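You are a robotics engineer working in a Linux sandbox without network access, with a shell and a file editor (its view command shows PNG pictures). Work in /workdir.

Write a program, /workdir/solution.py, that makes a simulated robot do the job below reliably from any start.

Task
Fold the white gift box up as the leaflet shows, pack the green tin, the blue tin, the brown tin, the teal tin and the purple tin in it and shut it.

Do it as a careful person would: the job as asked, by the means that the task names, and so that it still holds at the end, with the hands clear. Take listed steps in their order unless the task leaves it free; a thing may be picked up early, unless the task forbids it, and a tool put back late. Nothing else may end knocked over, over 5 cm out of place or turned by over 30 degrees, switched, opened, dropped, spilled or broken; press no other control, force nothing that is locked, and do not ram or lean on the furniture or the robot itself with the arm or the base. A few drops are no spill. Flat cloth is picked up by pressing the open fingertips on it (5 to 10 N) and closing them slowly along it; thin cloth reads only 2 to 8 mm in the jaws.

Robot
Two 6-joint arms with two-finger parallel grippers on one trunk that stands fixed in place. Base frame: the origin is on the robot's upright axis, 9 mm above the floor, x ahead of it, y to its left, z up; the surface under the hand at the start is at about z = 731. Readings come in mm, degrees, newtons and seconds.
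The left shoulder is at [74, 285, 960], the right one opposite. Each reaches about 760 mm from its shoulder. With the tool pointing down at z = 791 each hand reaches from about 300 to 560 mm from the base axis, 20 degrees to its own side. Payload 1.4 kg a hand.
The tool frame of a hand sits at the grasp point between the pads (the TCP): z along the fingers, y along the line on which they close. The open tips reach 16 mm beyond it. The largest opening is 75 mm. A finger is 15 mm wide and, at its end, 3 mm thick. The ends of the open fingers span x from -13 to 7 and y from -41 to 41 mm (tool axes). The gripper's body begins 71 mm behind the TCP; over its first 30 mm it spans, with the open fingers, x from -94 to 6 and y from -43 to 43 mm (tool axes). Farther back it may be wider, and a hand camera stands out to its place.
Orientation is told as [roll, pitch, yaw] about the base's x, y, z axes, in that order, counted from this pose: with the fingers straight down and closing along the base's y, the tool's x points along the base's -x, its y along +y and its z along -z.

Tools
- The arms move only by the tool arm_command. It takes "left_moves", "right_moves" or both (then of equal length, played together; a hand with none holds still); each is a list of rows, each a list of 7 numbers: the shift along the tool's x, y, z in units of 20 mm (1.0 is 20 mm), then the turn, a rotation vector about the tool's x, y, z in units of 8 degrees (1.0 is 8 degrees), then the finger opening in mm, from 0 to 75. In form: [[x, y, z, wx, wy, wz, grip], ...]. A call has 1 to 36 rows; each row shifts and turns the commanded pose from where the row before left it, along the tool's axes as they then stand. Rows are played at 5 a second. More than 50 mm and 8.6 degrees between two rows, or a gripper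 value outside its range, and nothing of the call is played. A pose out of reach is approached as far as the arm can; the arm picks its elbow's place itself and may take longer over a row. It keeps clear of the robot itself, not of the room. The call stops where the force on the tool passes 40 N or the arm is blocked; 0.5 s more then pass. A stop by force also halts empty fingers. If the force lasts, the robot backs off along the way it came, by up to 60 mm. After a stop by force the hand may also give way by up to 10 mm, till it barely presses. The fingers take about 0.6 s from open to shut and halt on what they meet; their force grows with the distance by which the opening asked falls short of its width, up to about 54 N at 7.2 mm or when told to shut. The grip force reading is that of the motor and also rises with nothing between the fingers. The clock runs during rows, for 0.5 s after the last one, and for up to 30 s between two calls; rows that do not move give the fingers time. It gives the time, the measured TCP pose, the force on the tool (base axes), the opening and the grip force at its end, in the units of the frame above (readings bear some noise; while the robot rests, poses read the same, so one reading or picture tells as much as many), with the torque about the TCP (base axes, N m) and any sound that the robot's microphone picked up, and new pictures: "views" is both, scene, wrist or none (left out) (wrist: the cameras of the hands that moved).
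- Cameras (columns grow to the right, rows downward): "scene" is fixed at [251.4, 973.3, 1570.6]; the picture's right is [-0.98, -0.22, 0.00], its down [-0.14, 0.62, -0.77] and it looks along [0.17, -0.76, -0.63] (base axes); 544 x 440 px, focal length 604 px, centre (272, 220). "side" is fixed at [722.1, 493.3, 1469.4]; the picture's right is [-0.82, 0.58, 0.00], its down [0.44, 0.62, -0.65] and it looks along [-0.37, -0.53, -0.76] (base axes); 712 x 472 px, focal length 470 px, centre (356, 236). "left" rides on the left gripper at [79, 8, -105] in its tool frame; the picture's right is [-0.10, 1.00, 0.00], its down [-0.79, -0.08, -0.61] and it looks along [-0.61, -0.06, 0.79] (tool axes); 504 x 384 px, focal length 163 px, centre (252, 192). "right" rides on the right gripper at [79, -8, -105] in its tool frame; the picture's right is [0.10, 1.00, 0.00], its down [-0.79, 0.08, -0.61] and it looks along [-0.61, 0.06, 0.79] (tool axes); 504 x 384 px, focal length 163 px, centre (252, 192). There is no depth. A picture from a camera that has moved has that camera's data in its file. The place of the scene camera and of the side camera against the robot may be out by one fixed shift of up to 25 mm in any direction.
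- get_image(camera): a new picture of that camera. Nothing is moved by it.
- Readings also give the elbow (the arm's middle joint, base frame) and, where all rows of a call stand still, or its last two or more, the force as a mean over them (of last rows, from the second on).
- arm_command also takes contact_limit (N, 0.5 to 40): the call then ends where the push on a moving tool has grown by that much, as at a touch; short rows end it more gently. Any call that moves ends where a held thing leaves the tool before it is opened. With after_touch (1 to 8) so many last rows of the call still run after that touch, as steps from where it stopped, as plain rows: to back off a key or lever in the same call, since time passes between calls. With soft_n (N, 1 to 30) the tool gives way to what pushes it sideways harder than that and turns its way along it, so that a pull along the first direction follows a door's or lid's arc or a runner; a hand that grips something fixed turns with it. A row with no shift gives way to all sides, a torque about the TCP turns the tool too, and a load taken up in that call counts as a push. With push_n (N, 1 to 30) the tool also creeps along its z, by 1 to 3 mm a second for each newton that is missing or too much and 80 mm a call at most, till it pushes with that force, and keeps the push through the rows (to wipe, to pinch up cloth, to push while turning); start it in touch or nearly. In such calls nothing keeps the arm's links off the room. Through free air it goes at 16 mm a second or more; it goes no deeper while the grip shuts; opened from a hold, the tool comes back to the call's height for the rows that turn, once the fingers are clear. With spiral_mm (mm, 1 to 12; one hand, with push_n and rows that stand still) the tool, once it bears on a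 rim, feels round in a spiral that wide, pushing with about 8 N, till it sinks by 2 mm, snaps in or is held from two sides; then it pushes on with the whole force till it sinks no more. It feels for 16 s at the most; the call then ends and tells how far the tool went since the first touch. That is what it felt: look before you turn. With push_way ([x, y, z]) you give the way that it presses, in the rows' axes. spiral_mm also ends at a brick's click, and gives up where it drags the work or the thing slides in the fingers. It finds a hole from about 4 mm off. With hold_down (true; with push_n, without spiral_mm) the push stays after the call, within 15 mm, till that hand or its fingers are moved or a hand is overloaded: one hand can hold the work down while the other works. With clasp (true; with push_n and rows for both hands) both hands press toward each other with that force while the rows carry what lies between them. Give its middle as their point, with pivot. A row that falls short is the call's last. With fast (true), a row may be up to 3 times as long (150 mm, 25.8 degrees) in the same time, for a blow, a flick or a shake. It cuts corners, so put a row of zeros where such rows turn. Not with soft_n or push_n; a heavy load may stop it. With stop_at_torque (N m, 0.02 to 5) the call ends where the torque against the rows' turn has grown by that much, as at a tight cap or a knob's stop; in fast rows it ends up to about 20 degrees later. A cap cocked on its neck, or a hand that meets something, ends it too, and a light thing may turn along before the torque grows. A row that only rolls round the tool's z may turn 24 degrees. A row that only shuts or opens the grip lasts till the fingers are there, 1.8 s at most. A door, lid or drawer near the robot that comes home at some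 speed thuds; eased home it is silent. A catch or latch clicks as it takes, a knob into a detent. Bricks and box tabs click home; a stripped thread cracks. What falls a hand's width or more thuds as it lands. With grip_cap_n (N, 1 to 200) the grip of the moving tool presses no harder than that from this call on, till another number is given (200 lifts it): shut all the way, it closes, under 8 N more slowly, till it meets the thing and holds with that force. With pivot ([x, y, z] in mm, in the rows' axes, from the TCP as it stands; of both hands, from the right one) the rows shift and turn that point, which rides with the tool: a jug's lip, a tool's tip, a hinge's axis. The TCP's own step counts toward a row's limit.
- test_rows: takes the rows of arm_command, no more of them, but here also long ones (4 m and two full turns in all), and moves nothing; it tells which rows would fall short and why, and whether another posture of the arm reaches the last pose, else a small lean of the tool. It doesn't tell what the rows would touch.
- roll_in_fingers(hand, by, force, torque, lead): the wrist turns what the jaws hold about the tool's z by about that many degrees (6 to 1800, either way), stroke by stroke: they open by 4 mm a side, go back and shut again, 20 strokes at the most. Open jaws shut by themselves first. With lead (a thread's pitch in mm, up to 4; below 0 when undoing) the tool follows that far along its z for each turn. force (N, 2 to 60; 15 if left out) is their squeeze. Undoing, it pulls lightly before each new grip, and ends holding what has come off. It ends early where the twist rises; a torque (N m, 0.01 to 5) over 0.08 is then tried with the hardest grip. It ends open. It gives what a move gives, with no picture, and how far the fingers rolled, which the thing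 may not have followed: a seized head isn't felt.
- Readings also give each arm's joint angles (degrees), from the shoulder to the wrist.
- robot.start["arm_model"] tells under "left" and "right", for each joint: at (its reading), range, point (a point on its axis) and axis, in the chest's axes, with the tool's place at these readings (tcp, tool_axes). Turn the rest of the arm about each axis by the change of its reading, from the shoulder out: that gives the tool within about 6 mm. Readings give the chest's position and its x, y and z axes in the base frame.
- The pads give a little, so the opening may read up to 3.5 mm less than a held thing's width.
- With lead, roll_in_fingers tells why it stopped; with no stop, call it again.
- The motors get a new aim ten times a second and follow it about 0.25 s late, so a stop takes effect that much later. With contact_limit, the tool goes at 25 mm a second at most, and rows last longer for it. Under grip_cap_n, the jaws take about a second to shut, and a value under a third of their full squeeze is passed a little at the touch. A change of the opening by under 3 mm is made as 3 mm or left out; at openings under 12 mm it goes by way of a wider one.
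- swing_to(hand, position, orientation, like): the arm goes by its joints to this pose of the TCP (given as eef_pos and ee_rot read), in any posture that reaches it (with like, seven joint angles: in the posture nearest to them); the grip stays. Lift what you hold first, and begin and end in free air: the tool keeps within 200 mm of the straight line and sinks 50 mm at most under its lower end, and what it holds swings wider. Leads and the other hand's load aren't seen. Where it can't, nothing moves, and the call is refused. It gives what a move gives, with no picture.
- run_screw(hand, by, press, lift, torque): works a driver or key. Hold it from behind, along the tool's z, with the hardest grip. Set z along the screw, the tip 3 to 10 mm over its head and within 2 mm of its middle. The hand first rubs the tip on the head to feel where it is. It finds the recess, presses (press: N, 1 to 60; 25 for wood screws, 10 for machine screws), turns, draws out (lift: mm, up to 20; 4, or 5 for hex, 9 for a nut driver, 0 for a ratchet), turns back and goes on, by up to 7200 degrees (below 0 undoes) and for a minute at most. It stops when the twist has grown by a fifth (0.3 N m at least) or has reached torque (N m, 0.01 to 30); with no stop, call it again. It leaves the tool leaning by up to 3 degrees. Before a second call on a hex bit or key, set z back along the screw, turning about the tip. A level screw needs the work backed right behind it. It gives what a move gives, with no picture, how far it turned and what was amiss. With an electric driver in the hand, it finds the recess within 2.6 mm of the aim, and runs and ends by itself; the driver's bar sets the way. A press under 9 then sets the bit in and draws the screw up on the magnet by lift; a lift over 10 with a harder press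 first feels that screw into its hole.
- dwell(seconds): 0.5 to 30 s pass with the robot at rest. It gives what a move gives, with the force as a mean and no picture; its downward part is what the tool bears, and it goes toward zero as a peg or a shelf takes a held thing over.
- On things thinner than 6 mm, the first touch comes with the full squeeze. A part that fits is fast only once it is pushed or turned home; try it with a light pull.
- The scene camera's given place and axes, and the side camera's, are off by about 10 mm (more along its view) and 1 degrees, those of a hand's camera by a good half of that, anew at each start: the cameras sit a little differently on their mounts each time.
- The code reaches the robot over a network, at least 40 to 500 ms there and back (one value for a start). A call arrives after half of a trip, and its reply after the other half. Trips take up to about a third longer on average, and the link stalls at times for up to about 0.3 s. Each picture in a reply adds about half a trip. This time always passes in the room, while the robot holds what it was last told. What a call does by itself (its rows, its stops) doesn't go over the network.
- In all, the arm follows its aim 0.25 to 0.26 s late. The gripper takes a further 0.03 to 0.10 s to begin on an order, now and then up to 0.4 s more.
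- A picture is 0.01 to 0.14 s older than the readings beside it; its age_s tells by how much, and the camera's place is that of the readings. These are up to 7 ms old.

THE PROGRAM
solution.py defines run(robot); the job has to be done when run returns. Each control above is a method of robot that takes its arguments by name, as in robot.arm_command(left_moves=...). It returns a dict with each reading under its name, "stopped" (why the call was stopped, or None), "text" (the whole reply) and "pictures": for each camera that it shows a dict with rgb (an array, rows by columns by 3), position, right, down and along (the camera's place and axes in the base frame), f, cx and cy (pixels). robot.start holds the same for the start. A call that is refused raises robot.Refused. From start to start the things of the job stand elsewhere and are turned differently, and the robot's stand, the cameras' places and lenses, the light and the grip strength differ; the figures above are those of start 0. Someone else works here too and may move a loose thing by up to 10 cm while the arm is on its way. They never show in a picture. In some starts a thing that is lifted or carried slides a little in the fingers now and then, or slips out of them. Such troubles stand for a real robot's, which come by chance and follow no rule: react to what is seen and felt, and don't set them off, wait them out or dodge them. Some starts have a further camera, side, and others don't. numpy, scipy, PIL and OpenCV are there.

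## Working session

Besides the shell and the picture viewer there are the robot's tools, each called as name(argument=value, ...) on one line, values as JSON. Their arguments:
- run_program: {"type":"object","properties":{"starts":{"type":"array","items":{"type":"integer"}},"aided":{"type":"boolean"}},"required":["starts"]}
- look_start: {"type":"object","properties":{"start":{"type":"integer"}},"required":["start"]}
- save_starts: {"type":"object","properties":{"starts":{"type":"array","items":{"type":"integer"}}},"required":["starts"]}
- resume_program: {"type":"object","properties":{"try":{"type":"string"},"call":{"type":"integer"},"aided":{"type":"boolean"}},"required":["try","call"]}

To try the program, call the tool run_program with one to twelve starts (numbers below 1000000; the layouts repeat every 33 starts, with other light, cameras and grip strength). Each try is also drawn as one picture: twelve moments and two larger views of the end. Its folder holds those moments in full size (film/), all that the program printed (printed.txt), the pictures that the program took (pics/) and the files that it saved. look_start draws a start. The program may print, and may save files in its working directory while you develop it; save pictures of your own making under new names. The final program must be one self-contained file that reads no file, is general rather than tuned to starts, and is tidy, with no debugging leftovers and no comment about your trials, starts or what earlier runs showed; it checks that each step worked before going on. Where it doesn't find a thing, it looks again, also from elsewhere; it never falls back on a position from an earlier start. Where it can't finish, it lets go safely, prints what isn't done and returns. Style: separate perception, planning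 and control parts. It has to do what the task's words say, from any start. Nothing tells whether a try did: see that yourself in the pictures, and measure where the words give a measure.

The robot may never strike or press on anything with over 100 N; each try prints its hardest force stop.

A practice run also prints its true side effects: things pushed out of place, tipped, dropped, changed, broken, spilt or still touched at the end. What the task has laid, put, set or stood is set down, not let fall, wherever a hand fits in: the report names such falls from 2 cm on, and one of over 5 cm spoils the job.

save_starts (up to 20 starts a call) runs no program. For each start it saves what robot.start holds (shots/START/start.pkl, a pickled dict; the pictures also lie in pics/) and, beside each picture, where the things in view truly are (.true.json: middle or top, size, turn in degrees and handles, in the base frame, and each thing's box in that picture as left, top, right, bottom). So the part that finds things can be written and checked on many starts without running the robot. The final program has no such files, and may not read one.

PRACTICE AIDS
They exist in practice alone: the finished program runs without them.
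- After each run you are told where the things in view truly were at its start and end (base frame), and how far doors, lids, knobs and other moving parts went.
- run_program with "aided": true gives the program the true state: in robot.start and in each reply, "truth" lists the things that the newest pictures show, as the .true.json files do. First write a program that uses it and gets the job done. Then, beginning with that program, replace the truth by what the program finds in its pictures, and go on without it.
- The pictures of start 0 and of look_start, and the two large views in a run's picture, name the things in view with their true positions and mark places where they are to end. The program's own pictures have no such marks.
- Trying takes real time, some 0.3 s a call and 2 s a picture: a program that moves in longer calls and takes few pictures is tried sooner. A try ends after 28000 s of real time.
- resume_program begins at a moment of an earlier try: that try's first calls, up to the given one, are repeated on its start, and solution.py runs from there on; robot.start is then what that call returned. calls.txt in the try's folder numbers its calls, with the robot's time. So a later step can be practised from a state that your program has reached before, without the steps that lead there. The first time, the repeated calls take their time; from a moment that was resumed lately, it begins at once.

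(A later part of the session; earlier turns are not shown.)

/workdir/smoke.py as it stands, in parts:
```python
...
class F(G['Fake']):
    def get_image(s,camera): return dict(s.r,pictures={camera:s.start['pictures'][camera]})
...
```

```bash
cd /workdir && cat src/f_ctl.py src/c_box.py src/d_seeb.py
```

```text
# ---------------------------------------------------------------------------
# Control
# ---------------------------------------------------------------------------

class Rig:
    """Turns aims into rows, making up for the arms' errors, friction and softness."""

    def __init__(self, robot):
        self.robot, self.reply, self.stop, self.clicks = robot, robot.start, None, 0
        self.arms = {name: ArmModel(name, robot.start) for name in HANDS}
        self.estimator = Estimator(self.arms)
        self.commanded = {name: tool_reading(self.reply, name) for name in HANDS}
        self.lag = {name: np.zeros(6) for name in HANDS}
        self.trim = {name: np.zeros(6) for name in HANDS}
        self.aim = {name: Aim(self.tool(name), self.gap(name)) for name in HANDS}
        self.wanted = {name: self.joints(name) for name in HANDS}
        self.adrift = set()

    def load(self, name):
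        """Torques (N m) that bear on the joints, from how far they trail their commands."""
        read, commanded = self.arms[name].solve(np.array([tool_reading(self.reply, name), self.commanded[name]]))[0]
        return ArmModel.STIFFNESS * (read - commanded)

    def joints(self, name):
        return self.arms[name].solve(tool_reading(self.reply, name))[0] + ArmModel.FLEX * self.load(name)

    def tool(self, name):
        return self.estimator.tool(name, self.joints(name))

    def gap(self, name):
        return self.reply[name + "_finger_gap"]

    def force(self, name):
        """The force on the fingertips that best explains the load on the joints."""
        arm, weights = self.arms[name], 1 / (ArmModel.FRICTION * ArmModel.STIFFNESS)
        rates = arm.levers(self.joints(name))[0]
        return np.linalg.lstsq(rates * weights[:, None], self.load(name) * weights, rcond=None)[0]

    def view(self, camera):
        pictures = self.reply.get("pictures") or {}
        if camera not in pictures:
            pictures = self._listen(self.robot.get_image(camera=camera))["pictures"]
        return View(camera, pictures[camera], {name: self.joints(name) for name in HANDS},
                    {name: self.gap(name) for name in HANDS})

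    def _command_for(self, name, aim):
        arm, joints = self.arms[name], self.estimator.readings_for(name, aim.tool)
        travel = joints - self.wanted[name]
        self.wanted[name] = joints
        self.lag[name] = np.clip(self.lag[name] + travel / 0.3, -1, 1)
        self.trim[name] *= np.exp(-np.abs(travel).max() / 10)
        return arm.chain(joints + arm.FRICTION * self.lag[name] + self.trim[name]
                         + arm.give(joints, aim.force, aim.torque))[0]

    def _send(self, orders):
        """Play orders, each a commanded pose and an opening for each moving hand. Gives those that a stop left over.
        A row that is out of reach ends the call and leaves the commands only roughly at that row."""
        moves, poses, before = {}, dict(self.commanded), {name: self.joints(name) for name in orders[0]}
        for order in orders:
            for name, (there, gap) in order.items():
                here, poses[name] = poses[name], there
                row = [*apply(inverse(here), there[:3, 3]) / 20, *rotation_between(here, there) / 8, gap]
                moves.setdefault(name + "_moves", []).append([float(value) for value in row])
        verdict = self._listen(self.robot.test_rows(**moves))["text"]
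        if "would fall short" in verdict:
            raise self._broken_off(verdict)
        self.commanded = poses
        self._take(self.robot.arm_command(**moves))
        for name, joints in before.items():
            self.estimator.arm_moved(name, np.abs(self.joints(name) - joints).max())
        if not self.stop:
            return []
        idle = {name: (poses[name], self.aim[name].opening()) for name in HANDS}
        row = re.search(r"row (\d+)", self.stop)
        rest = [{**idle, **order} for order in orders[min(int(row[1]) if row else 36, len(orders)) - 1:]]
        if not self.reply["stopped"]:
            self.commanded = {name: there for name, (there, _) in rest[0].items()}
            self.adrift.update(orders[0])
        return rest

    def _listen(self, reply):
        self.clicks += reply["text"].count("click")
        return reply

    def _take(self, reply):
        """After a stop, the next rows of both hands count from where they are."""
        self.reply = self._listen(reply)
        self.stop = reply["stopped"] or "".join(re.findall(".*out of reach.*", reply["text"]))
        if reply["stopped"]:
            self.commanded = {name: tool_reading(reply, name) for name in HANDS}
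            self.adrift.clear()

    def _broken_off(self, reason):
        """Take the hands' present state as their aims."""
        self.aim = {name: Aim(self.tool(name), self.gap(name), self.force(name), shut=self.gap(name) < CARD)
                    for name in HANDS}
        self.trim = {name: np.zeros(6) for name in HANDS}
        return Trouble(reason)

    @staticmethod
    def _eased(poses, order, millimetres):
        """Orders that lead from these poses to an order in small enough steps."""
        count = max(steps_between(poses[name], goal, millimetres, 8.4) for name, (goal, _) in order.items())
        return [{name: (blend(poses[name], goal, k / count), gap) for name, (goal, gap) in order.items()}
                for k in range(1, count + 1)]

    def play(self, paths, holding=False):
        """Lead each hand through its aims. Card that slides between the fingers is reported
        as a lost load, which only counts when `holding`."""
        orders, poses = [], dict(self.commanded)
        for leg in range(max(map(len, paths.values()))):
            ends = {name: path[min(leg, len(path) - 1)] for name, path in paths.items()}
            count = max(max(steps_between(self.aim[name].tool, end.tool, end.stride, 7.5),
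                            int(np.ceil(abs(end.gap - self.aim[name].gap) / end.stride))) for name, end in ends.items())
            for k in range(1, count + 1):
                aims = {name: self.aim[name].toward(end, k / count) for name, end in ends.items()}
                order = {name: (self._command_for(name, aim), aim.opening()) for name, aim in aims.items()}
                orders += self._eased(poses, order, 48)
                poses.update({name: goal for name, (goal, _) in order.items()})
            self.aim.update(ends)
        stops = 0
        while orders:
            rest, orders = self._send(orders[:36]), orders[36:]
            if rest:
                stops += 1
                if holding or stops > 6 or "held thing" not in self.stop:
                    raise self._broken_off(self.stop)
                orders = (self._eased(self.commanded, rest[0], 20)
                          + [{**rest[0], **order} for order in rest[1:] + orders])

    def take_bearings(self, name):
        """A free hand trails its command by friction alone, which tells a command that is only roughly known."""
        if name in self.adrift:
            self.adrift.remove(name)
            arm = self.arms[name]
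            read = arm.solve(tool_reading(self.reply, name))[0]
            self.commanded[name] = arm.chain(read + arm.FRICTION * self.lag[name])[0]
            self.play({name: [self.aim[name]]})

    def wait(self, seconds):
        self._take(self.robot.dwell(seconds=seconds))
        if self.stop:
            raise self._broken_off(self.stop)

    def miss(self, name):
        return apply(self.aim[name].tool, (0, 0, FINGER_END)) - apply(self.tool(name), (0, 0, FINGER_END))

    def settle(self, name, tolerance=1.5, tries=3):
        """Take out what friction has left between a free hand and its aim."""
        for _ in range(tries):
            if np.linalg.norm(self.miss(name)) < tolerance:
                return
            self.trim[name] += 0.7 * np.clip(self.wanted[name] - self.joints(name), -2, 2)
            self.play({name: [self.aim[name]]})


# ---------------------------------------------------------------------------
# Box model.  Box axes: origin on the bench under the middle of the floor,
# y from the front wall toward the lid, z up.
# ---------------------------------------------------------------------------

CARD = 3.0
HALF_WIDTH, HALF_DEPTH, WALL = 91.5, 96.5, 43.0
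LID_HINGE, FLAP_HINGE, WING_HINGE = 139.5, 322.7, 87.7


class Panel:
    """A stiff piece of the blank. Its outline runs anticlockwise as it lies flat;
    the last edge (last corner to first) is the crease that joins it to its parent."""

    def __init__(self, parent, outline, free_edges):
        self.parent = parent
        self.outline = np.array([(x, y, CARD / 2) for x, y in outline])
        self.free_edges = free_edges
        self.hinge = (self.outline[0] + self.outline[-1]) / 2
        self.axis = unit(self.outline[0] - self.outline[-1])

    def mirrored(self, parent):
        last = len(self.outline) - 2
        return Panel(parent, [(-x, y) for x, y, _ in self.outline[::-1]], [last - i for i in self.free_edges])


def both_halves(half):
    return half + [(-x, y) for x, y in half[::-1]]


def cut_blank():
    side = Panel("floor", [(91.5, -93.3), (135, -93.3), (135, 93.3), (91.5, 93.3)], [1])
    front_ear = Panel("side+", [(95.2, -93.3), (95.2, -149.3), (123, -149.3), (133.4, -129.5), (133.4, -93.3)],
                      [0, 1, 2, 3])
    back_ear = Panel("side+", [(133.4, 93.3), (133.4, 124), (123.3, 144), (95.2, 144), (95.2, 93.3)], [0, 1, 2, 3])
    wing = Panel("lid", [(87.7, 145), (102, 152.5), (113, 165), (123.3, 184), (123.3, 304), (87.7, 319)],
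                 [0, 1, 2, 3, 4])
    return {
        "floor": Panel(None, both_halves([(91.5, -96.5), (91.5, 96.5)]), []),
        "side+": side, "side-": side.mirrored("floor"),
        "front ear+": front_ear, "front ear-": front_ear.mirrored("side-"),
        "back ear+": back_ear, "back ear-": back_ear.mirrored("side-"),
        "front": Panel("floor", both_halves([(-93.3, -96.5), (-93.3, -139.5)]), [0, 2]),
        "rim": Panel("front", both_halves([(-89.5, -139.5), (-89.5, -146.3)]), [0, 2]),
        "inner": Panel("rim", both_halves([(-89.5, -146.3), (-87.3, -187), (-68, -187), (-66, -190.3), (-35, -190.3),
                                           (-33, -187)]), [0, 1, 3, 5, 7, 9, 10]),
        "back": Panel("floor", both_halves([(91.5, 96.5), (91.5, 139.5)]), [0, 2]),
        "lid": Panel("back", both_halves([(87.7, 139.5), (87.7, 322.7)]), []),
        "wing+": wing, "wing-": wing.mirrored("lid"),
        "flap": Panel("lid", both_halves([(83, 322.7), (71, 358)]), [0, 1, 2]),
    }


PANELS = cut_blank()
CREASES = [name for name in PANELS if name != "floor"]
LID_OUTLINE = np.vstack([PANELS[name].outline for name in ("wing+", "wing-", "flap")])
SLOTS = [(-69, -32, -92.2, -87.8), (32, 69, -92.2, -87.8)]


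def panel_frames(angles):
    """Where each panel of the flat blank has gone, given the crease angles."""
    frames = {"floor": np.eye(4)}
    for name in CREASES:
        panel = PANELS[name]
        frames[name] = frames[panel.parent] @ about(panel.hinge, panel.axis, angles.get(name, 0.0))
    return frames



TIN_RADIUS, TIN_HEIGHT = 25.0, 26.0
TIN_HUES = {"green": 125, "blue": 225, "brown": 22, "teal": 180, "purple": 272}
TIN_SPOTS = np.array([(x, y + 2, CARD) for x, y in ((0, 0), *product((-46, 46), (-46, 46)))])
UPRIGHT, ON_EDGE = np.eye(3), [turn(heading(direction), 90) for direction in range(0, 180, 12)]


def tin_middle(foot, tilt):
    return foot + np.interp(tilt[2, 2], (0, 1), (TIN_RADIUS, TIN_HEIGHT / 2)) * EZ


def tin_scores(view, camera, hidden, feet, colour, tilt=UPRIGHT, leeway=3.0):
    """Up to 1: how much of the outline of a tin of that colour and tilt a picture shows at each place."""
    around, axis = heading(np.arange(0, 360, 15)) @ tilt.T, tilt[:, 2]
    rim = tin_middle(feet[:, None], tilt) + TIN_RADIUS * around
    sight = camera[:3, 3] - rim
    ends = -np.sign((sight * around).sum(-1) * (sight @ axis))[..., None] * axis
    rim += TIN_HEIGHT / 2 * ends
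    outward = leeway * unit(around + ends * (1, 1, 0))
    on, beyond = view.project(apply(inverse(camera), [rim, rim + outward]).astype(np.float32))
    step = beyond - on + 1.2 * unit(beyond - on)
    toward, off = np.moveaxis(view.rgb @ heading(vec(0, 120, 240) - TIN_HUES[colour])[:, :2], -1, 0)
    likeness = masked(np.maximum(toward - 0.9 * np.abs(off), 0), hidden)
    inside = np.maximum(sample(likeness, on - step), sample(likeness, on - step / 2))
    outside = sample(likeness, on + step)
    return np.nansum(np.tanh(3 * np.maximum(0, inside - outside) / (inside + 20)), 1) / len(around)


def find_tin(estimator, view, colour, around, reach, tilt=UPRIGHT, leeway=3.0):
    """The likeliest place of a tin's foot within `reach` of a point, and its score."""
    camera, hidden = estimator.box() @ view.in_box, estimator.hidden(view, False)
    for step, extent in ((1 + leeway, reach), (1, 7)):
        feet = around + square_grid(step, extent)
        scores = tin_scores(view, camera, hidden, feet, colour, tilt, leeway)
        around = feet[scores.argmax()]
    return np.average(feet, 0, np.exp((scores - scores.max()) / 0.02)), scores.max()


def find_tins(estimator, views, colours, feet, vacant=True):
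    """Where the tins of these colours stand among the vacant places of a square grid, by the pictures together.
    Those not seen are left out."""
    size = round(np.sqrt(len(feet)))
    sights = [(view, estimator.box() @ view.in_box, estimator.hidden(view, False)) for view in views]

    def score_map(sight, colour):
        grid = np.concatenate([tin_scores(*sight, part, colour)
                               for part in np.array_split(feet, len(feet) // 4000 + 1)])
        return cv2.dilate(grid.reshape(size, size), np.ones((5, 5))).ravel()

    scores = {colour: np.reshape([score_map(sight, colour) for sight in sights], (-1, len(feet))) for colour in colours}
    found = {}
    while scores:
        votes = {colour: (each ** 4).sum(0) * vacant for colour, each in scores.items()}
        colour = max(votes, key=lambda name: votes[name].max())
        spot = votes[colour].argmax()
        seen = [(*find_tin(estimator, view, colour, feet[spot], 16), view.name in HANDS)
                for view, score in zip(views, scores.pop(colour)[:, spot]) if score > 0.55]
        if seen:
            found[colour] = np.average([place for place, _, _ in seen], 0,
                                       [score ** 8 * (1 + 3 * close) for _, score, close in seen])
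            vacant = vacant & (np.linalg.norm(feet - found[colour], axis=1) > 1.7 * TIN_RADIUS)
    return found


def tin_posture(estimator, view, colour, place, doubt):
    """The foot and tilt of a tin that a close picture shows at about this place. It stands on the bench
    unless it fits better, by more than `doubt`, as standing on another tin or lying on its edge."""
    box = estimator.box()
    eye = apply(box, view.in_box[:3, 3])
    sight = tin_middle(find_tin(estimator, view, colour, place, 48)[0], UPRIGHT) - eye

    def fit(height, tilt):
        lift = tin_middle(0, tilt)
        foot = eye + sight * (box[2, 3] + height + lift[2] - eye[2]) / sight[2] - lift
        return *find_tin(estimator, view, colour, foot, 20, tilt, 0.2), tilt

    usual = fit(CARD / 2, UPRIGHT)
    other = max([fit(TIN_HEIGHT + CARD / 2, UPRIGHT)] + [fit(CARD / 2, tilt) for tilt in ON_EDGE], key=itemgetter(1))
    return (other if other[1] > max(0.52, usual[1]) + doubt else usual)[::2]


def label_way(estimator, view, foot, tilt):
    """The way that the patchy label of a tin on its edge faces: the longer, the more squarely an end is seen."""
    camera, middle = estimator.box() @ view.in_box, tin_middle(foot, tilt)
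    facing = unit(camera[:3, 3] - middle) @ tilt[:, 2]
    ring = middle + (16 * heading(np.arange(0, 361, 20)) + np.sign(facing) * TIN_HEIGHT / 2 * EZ) @ tilt.T
    colours = sample(view.colour, view.project(apply(inverse(camera), ring)))
    changes = np.linalg.norm(np.diff(unit(colours), axis=0), axis=1)
    return tilt[:, 2] * facing ** 3 * np.sign(np.percentile(changes, 65) - 0.045)


class Bench:
    """A plan of the bench top, made while the blank lies flat: its near edge and the things that stand on it.
    Its axes have their origin on the edge in front of the robot, x across the bench."""

    CELL, CORNER, SHAPE = 5.0, vec(-100, -900, 0), (170, 340, 76)
    LOW, TALL = 90, 280

    def __init__(self, estimator, views, tins):
        self.frame = self._near_edge(estimator, views)
        cells = np.moveaxis(np.indices(self.SHAPE[:2] + (1,))[..., 0], 0, -1)
        local = self.CORNER + self.CELL * cells
        points = apply(self.frame, local)
        ours = estimator.edges.covers(apply(inverse(estimator.box()), points))
        for tin in tins:
            ours |= np.linalg.norm(points - tin, axis=-1) < TIN_RADIUS + 6
        clear = (self._seen_bare(estimator, views, points) > 0) | ndimage.binary_dilation(ours, iterations=2)
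        taken = ndimage.binary_opening(~clear & (local[..., 0] > 10) & (points[..., 0] > CHEST[1, 0] + 30),
                                       np.ones((4, 6)))
        solid = self._heights(taken)[..., None] > self.CELL * np.arange(self.SHAPE[2])
        self.distances = ndimage.distance_transform_edt(~solid, self.CELL).astype(np.float32)

    def room(self, points):
        """How far points are from the things on the bench."""
        cells = np.rint((apply(inverse(self.frame), points) - self.CORNER) / self.CELL).astype(int)
        return self.distances[tuple(np.moveaxis(np.clip(cells, 0, np.subtract(self.SHAPE, 1)), -1, 0))]

    def inset(self, points):
        """How far points lie behind the near edge."""
        return apply(inverse(self.frame), points)[..., 0]

    def _heights(self, taken):
        """Narrow things count as high as they are wide, broad ones as tall, and long ones as boards that lean back."""
        heights = 2 * ndimage.distance_transform_edt(taken, (self.CELL, 1e4))
        broad = heights > self.LOW
        boards = ndimage.binary_propagation(ndimage.binary_erosion(broad, np.ones((1, 36))), mask=broad)
        behind = self.CELL * np.cumsum(np.maximum.accumulate(boards), 0)
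        return np.select([behind > 0, broad], [np.minimum(self.LOW + 2.3 * behind, self.TALL), self.TALL], heights)

    def _near_edge(self, estimator, views):
        level = estimator.box()[2, 3]
        points = (square_grid(self.CELL, 500) + (400, 0, level)).reshape(201, 201, 3)
        card = estimator.edges.covers(apply(inverse(estimator.box()), points))
        top = points[(self._seen_bare(estimator, views, points) > 1) | ndimage.binary_dilation(card)]
        best = (-np.inf, None)
        for angle in np.arange(-60, 60, 0.5):
            counts = np.histogram(top @ heading(angle), np.arange(0, 500, 2.5))[0]
            rise = np.convolve(counts, np.r_[np.ones(10), -2 * np.ones(10)], "valid")
            if rise.max() > best[0]:
                best = (rise.max(), pose(turn(EZ, angle), 2.5 * (rise.argmax() + 8) * heading(angle) + level * EZ))
        return best[1]

    @staticmethod
    def _seen_bare(estimator, views, points):
        """How many pictures show the bench's own colour at each point."""
        card = estimator.edges.covers(apply(inverse(estimator.box()), points))
        border, bare = ndimage.binary_dilation(card, iterations=6) & ~card, np.zeros(card.shape, int)
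        for view in views:
            local = apply(inverse(estimator.box() @ view.in_box), points)
            tint = sample(masked(coolness(view.colour), estimator.hidden(view)), view.project(local))
            tints = [tint[region & np.isfinite(tint)] for region in (card, border)]
            if min(map(len, tints)) > 50:
                bare += ndimage.binary_erosion(tint > np.mean([np.median(values) for values in tints]))
        return bare
```

```bash
cd /workdir && tail -3 runs/138_start435/calls.txt && cat > solution.py <<'E'
def run(robot):
    for camera in ("scene", "side"):
        for thing in robot.get_image(camera=camera).get("truth") or []:
            text = str(thing)
            if "tin" in text or "box" in text:
                print(camera, text[:700])
E
```

```text
1143 2364.5 s get_image
1144 2365.2 s get_image
1145 2365.8 s get_image
```

resume_program(try="138_start435", call=1145, aided=true)

```text
start 435: the program ran to its end; ended at 2367 s after 2 calls; force stops 0; side effects: none; picture: runs/139_start435/film.png
truly, at the start (base frame, mm): white gift box middle [488.0, 249.0, 747.0], turned 15.0 degrees; tin middle [358.0, 40.0, 759.0], turned 159.0 degrees; white gift box inside top [487.0, 251.0, 749.0], turned 15.0 degrees; tin middle [484.0, 0.0, 759.0], turned -173.0 degrees; tin middle [343.0, -88.0, 759.0], turned -152.0 degrees; tin middle [615.0, 11.0, 759.0], turned -32.0 degrees; tin middle [710.0, 64.0, 759.0], turned 148.0 degrees; white gift box left side middle [378.0, 221.0, 747.0], turned to 0.0 degrees (shut 90.0, open 0.0); white gift box left back ear middle [349.0, 335.0, 747.0], turned to 0.0 degrees (shut 90.0, open 0.0); white gift box left front ear middle [408.0, 104.0, 747.0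], turned to -0.0 degrees (shut 90.0, open 0.0); driftwood stick middle [406.0, -244.0, 754.0], turned -88.0 degrees; white gift box back wall middle [458.0, 364.0, 747.0], turned to -0.0 degrees (shut 90.0, open 0.0); white gift box front wall middle [517.0, 135.0, 747.0], turned to -0.0 degrees (shut 90.0, open 0.0); driftwood stick middle [467.0, -254.0, 754.0], turned -87.0 degrees; white gift box wall top middle [524.0, 110.0, 747.0], turned to 0.0 degrees (shut 90.0, open 0.0); white gift box left lid wing middle [329.0, 450.0, 747.0], turned to 0.0 degrees (shut 90.0, open 0.0)
truly, at the end (base frame, mm): white gift box middle [396.0, 34.0, 747.0], turned 0.0 degrees; tin middle [347.0, -7.0, 762.0], turned 158.0 degrees; white gift box inside top [396.0, 36.0, 749.0], turned 0.0 degrees; tin middle [438.0, -7.0, 762.0], turned -173.0 degrees; tin middle [347.0, 82.0, 762.0], turned -152.0 degrees; tin middle [384.0, 27.0, 762.0], turned -131.0 degrees; driftwood stick middle [406.0, -244.0, 754.0], turned -88.0 degrees; white gift box back wall middle [395.0, 132.0, 769.0], turned to 87.2 degrees (shut 90.0, open 0.0); driftwood stick middle [467.0, -254.0, 754.0], turned -87.0 degrees; white gift box left back ear middle [328.0, 127.0, 769.0], turned to 89.3 degrees (shut 90.0, open 0.0); white gift box right back ear middle [462.0, 128.0, 769.0], turned to 89.3 degrees (shut 90.0, open 0.0); stone tree base middle [547.0, -427.0, 876.0], turned -85.0 degrees; driftwood stick middle [525.0, -224.0, 754.0], turned -83.0 degrees; white gift box lid middle [396.0, 41.0, 787.0], turned to 94.7 degrees (shut 90.0, open 0.0); white gift box left lid wing middle [310.0, 38.0, 771.0], turned to 92.6 degrees (shut 90.0, open 0.0); driftwood stick middle [587.0, -253.0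, 754.0], turned -91.0 degrees
truly, parts that move: white gift box left side turns from 90 (shut) to 0 (open) degrees: 0 at the start, 0 to 139.2 on the way, 89.6 at the end; white gift box left back ear turns from 90 (shut) to 0 (open) degrees: 0 at the start, -10.1 to 143.6 on the way, 89.3 at the end; white gift box left front ear turns from 90 (shut) to 0 (open) degrees: -0 at the start, -0.9 to 137.5 on the way, 89.5 at the end; white gift box back wall turns from 90 (shut) to 0 (open) degrees: -0 at the start, -0 to 90.6 on the way, 87.2 at the end; white gift box front wall turns from 90 (shut) to 0 (open) degrees: -0 at the start, -0.1 to 90.7 on the way, 89.4 at the end; white gift box wall top turns from 90 (shut) to 0 (open) degrees: 0 at the start, -0.2 to 112.3 on the way, 82.1 at the end; white gift box left lid wing turns from 90 (shut) to 0 (open) degrees: 0 at the start, 0 to 155.9 on the way, 92.6 at the end; white gift box lid turns from 90 (shut) to 0 (open) degrees: 0 at the start, -1.5 to 94.9 on the way, 94.7 at the end
.01, 0.0, 1.0], 'pivot': [487.0, 128.0, 770.0], 'now': 89.3, 'shut_open': [90.0, 0.0]}
scene {'name': 'white gift box lid', 'centre': [396.0, 41.0, 787.0], 'moves': 'turns', 'axis': [1.0, 0.01, 0.0], 'pivot': [395.0, 133.0, 790.0], 'now': 94.7, 'shut_open': [90.0, 0.0]}
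scene {'name': 'white gift box left lid wing', 'centre': [310.0, 38.0, 771.0], 'handles': [[310.0, 29.0, 760.0]], 'moves': 'turns', 'axis': [0.01, -1.0, -0.03], 'pivot': [309.0, 40.0, 787.0], 'now': 92.6, 'shut_open': [90.0, 0.0]}
side {'name': 'white gift box', 'centre': [396.0, 34.0, 747.0], 'size': [183.0, 193.0, 3.0], 'yaw': 0.0, 'tilt': 0, 'foot_top_z': [746.0, 749.0]}
side {'name': 'tin', 'centre': [347.0, -7.0, 762.0], 'size': [50.0, 50.0, 26.0], 'yaw': 158.0, 'tilt': 0, 'foot_top_z': [749.0, 775.0]}
side {'name': 'white gift box inside', 'top': [396.0, 36.0, 749.0], 'size': [156.0, 156.0], 'yaw': 0.0}
side {'name': 'tin', 'centre': [438.0, -7.0, 762.0], 'size': [50.0, 50.0, 26.0], 'yaw': -173.0, 'tilt': 0, 'foot_top_z': [749.0, 775.0]}
side {'name': 'tin', 'centre': [347.0, 82.0, 762.0], 'size': [50.0, 50.0, 26.0], 'yaw': -152.0, 'tilt': 0, 'foot_top_z': [749.0, 775.0]}
side {'name': 'tin', 'centre': [436.0, 81.0, 762.0], 'size': [50.0, 50.0, 26.0], 'yaw': -34.0, 'tilt': 0, 'foot_top_z': [749.0, 775.0]}
side {'name': 'tin', 'centre': [384.0, 27.0, 762.0], 'size': [50.0, 50.0, 26.0], 'yaw': -131.0, 'tilt': 0, 'foot_top_z': [749.0, 775.0]}
side {'name': 'white gift box back wall', 'centre': [395.0, 132.0, 769.0], 'moves': 'turns', 'axis': [1.0, 0.01, 0.0], 'pivot': [395.0, 131.0, 747.0], 'now': 87.2, 'shut_open': [90.0, 0.0]}
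side {'name': 'white gift box left back ear', 'centre': [328.0, 127.0, 769.0], 'handles': [[346.0, 127.0, 760.0]], 'moves': 'turns', 'axis': [0.01, 0.0, -1.0], 'pivot': [303.0, 127.0, 770.0], 'now': 89.3, 'shut_open': [90.0, 0.0]}
side {'name': 'white gift box right back ear', 'centre': [462.0, 128.0, 769.0], 'handles': [[444.0, 128.0, 765.0]], 'moves': 'turns', 'axis': [0.01, 0.0, 1.0], 'pivot': [487.0, 128.0, 770.0], 'now': 89.3, 'shut_open': [90.0, 0.0]}
side {'name': 'white gift box lid', 'centre': [396.0, 41.0, 787.0], 'moves': 'turns', 'axis': [1.0, 0.01, 0.0], 'pivot': [395.0, 133.0, 790.0], 'now': 94.7, 'shut_open': [90.0, 0.0]}
side {'name': 'white gift box left lid wing', 'centre': [310.0, 38.0, 771.0], 'handles': [[310.0, 29.0, 760.0]], 'moves': 'turns', 'axis': [0.01, -1.0, -0.03], 'pivot': [309.0, 40.0, 787.0], 'now': 92.6, 'shut_open': [90.0, 0.0]}
```

```bash
cd /workdir && cp final_138.py solution.py && md5sum solution.py runs/138_start435/solution.py && python3 -m py_compile solution.py && echo compiled && for d in runs/138_*; do echo "== $d"; cut -c1-150 $d/printed.txt; done
```

```text
5ad32b3bcd15022262227f1941bc46cb  solution.py
5ad32b3bcd15022262227f1941bc46cb  runs/138_start435/solution.py
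compiled
== runs/138_start432
== runs/138_start435
packing the teal tin: there is no getting at the teal tin
packing the purple tin: the purple tin isn't where it should be
== runs/138_start440
loosening side+: the lid lies under the robot's chest
packing the teal tin: left hand would fall short: row 5 (row 5: the arm is stretched; short by 8.0 mm and 0.0 degrees; another posture of the arm reac
packing the teal tin: left hand would fall short: row 1 (row 1: the arm is stretched; short by 7.0 mm and 2.0 degrees; no clear posture reaches the la
packing the teal tin: left hand would fall short: row 1 (row 1: the arm is stretched; short by 7.0 mm and 2.0 degrees; no clear posture reaches the la
packing the teal tin: left hand would fall short: row 6, 7 (row 6: joint 4 at its end (1 is at the shoulder); short by 12.0 mm and 0.0 degrees; no cle
== runs/138_start442
packing the blue tin: there is nothing between the fingers
== runs/138_start445
== runs/138_start450
packing the brown tin: there is nothing between the fingers
== runs/138_start452
== runs/138_start453
== runs/138_start456
== runs/138_start459
packing the purple tin: the purple tin isn't where it should be
```

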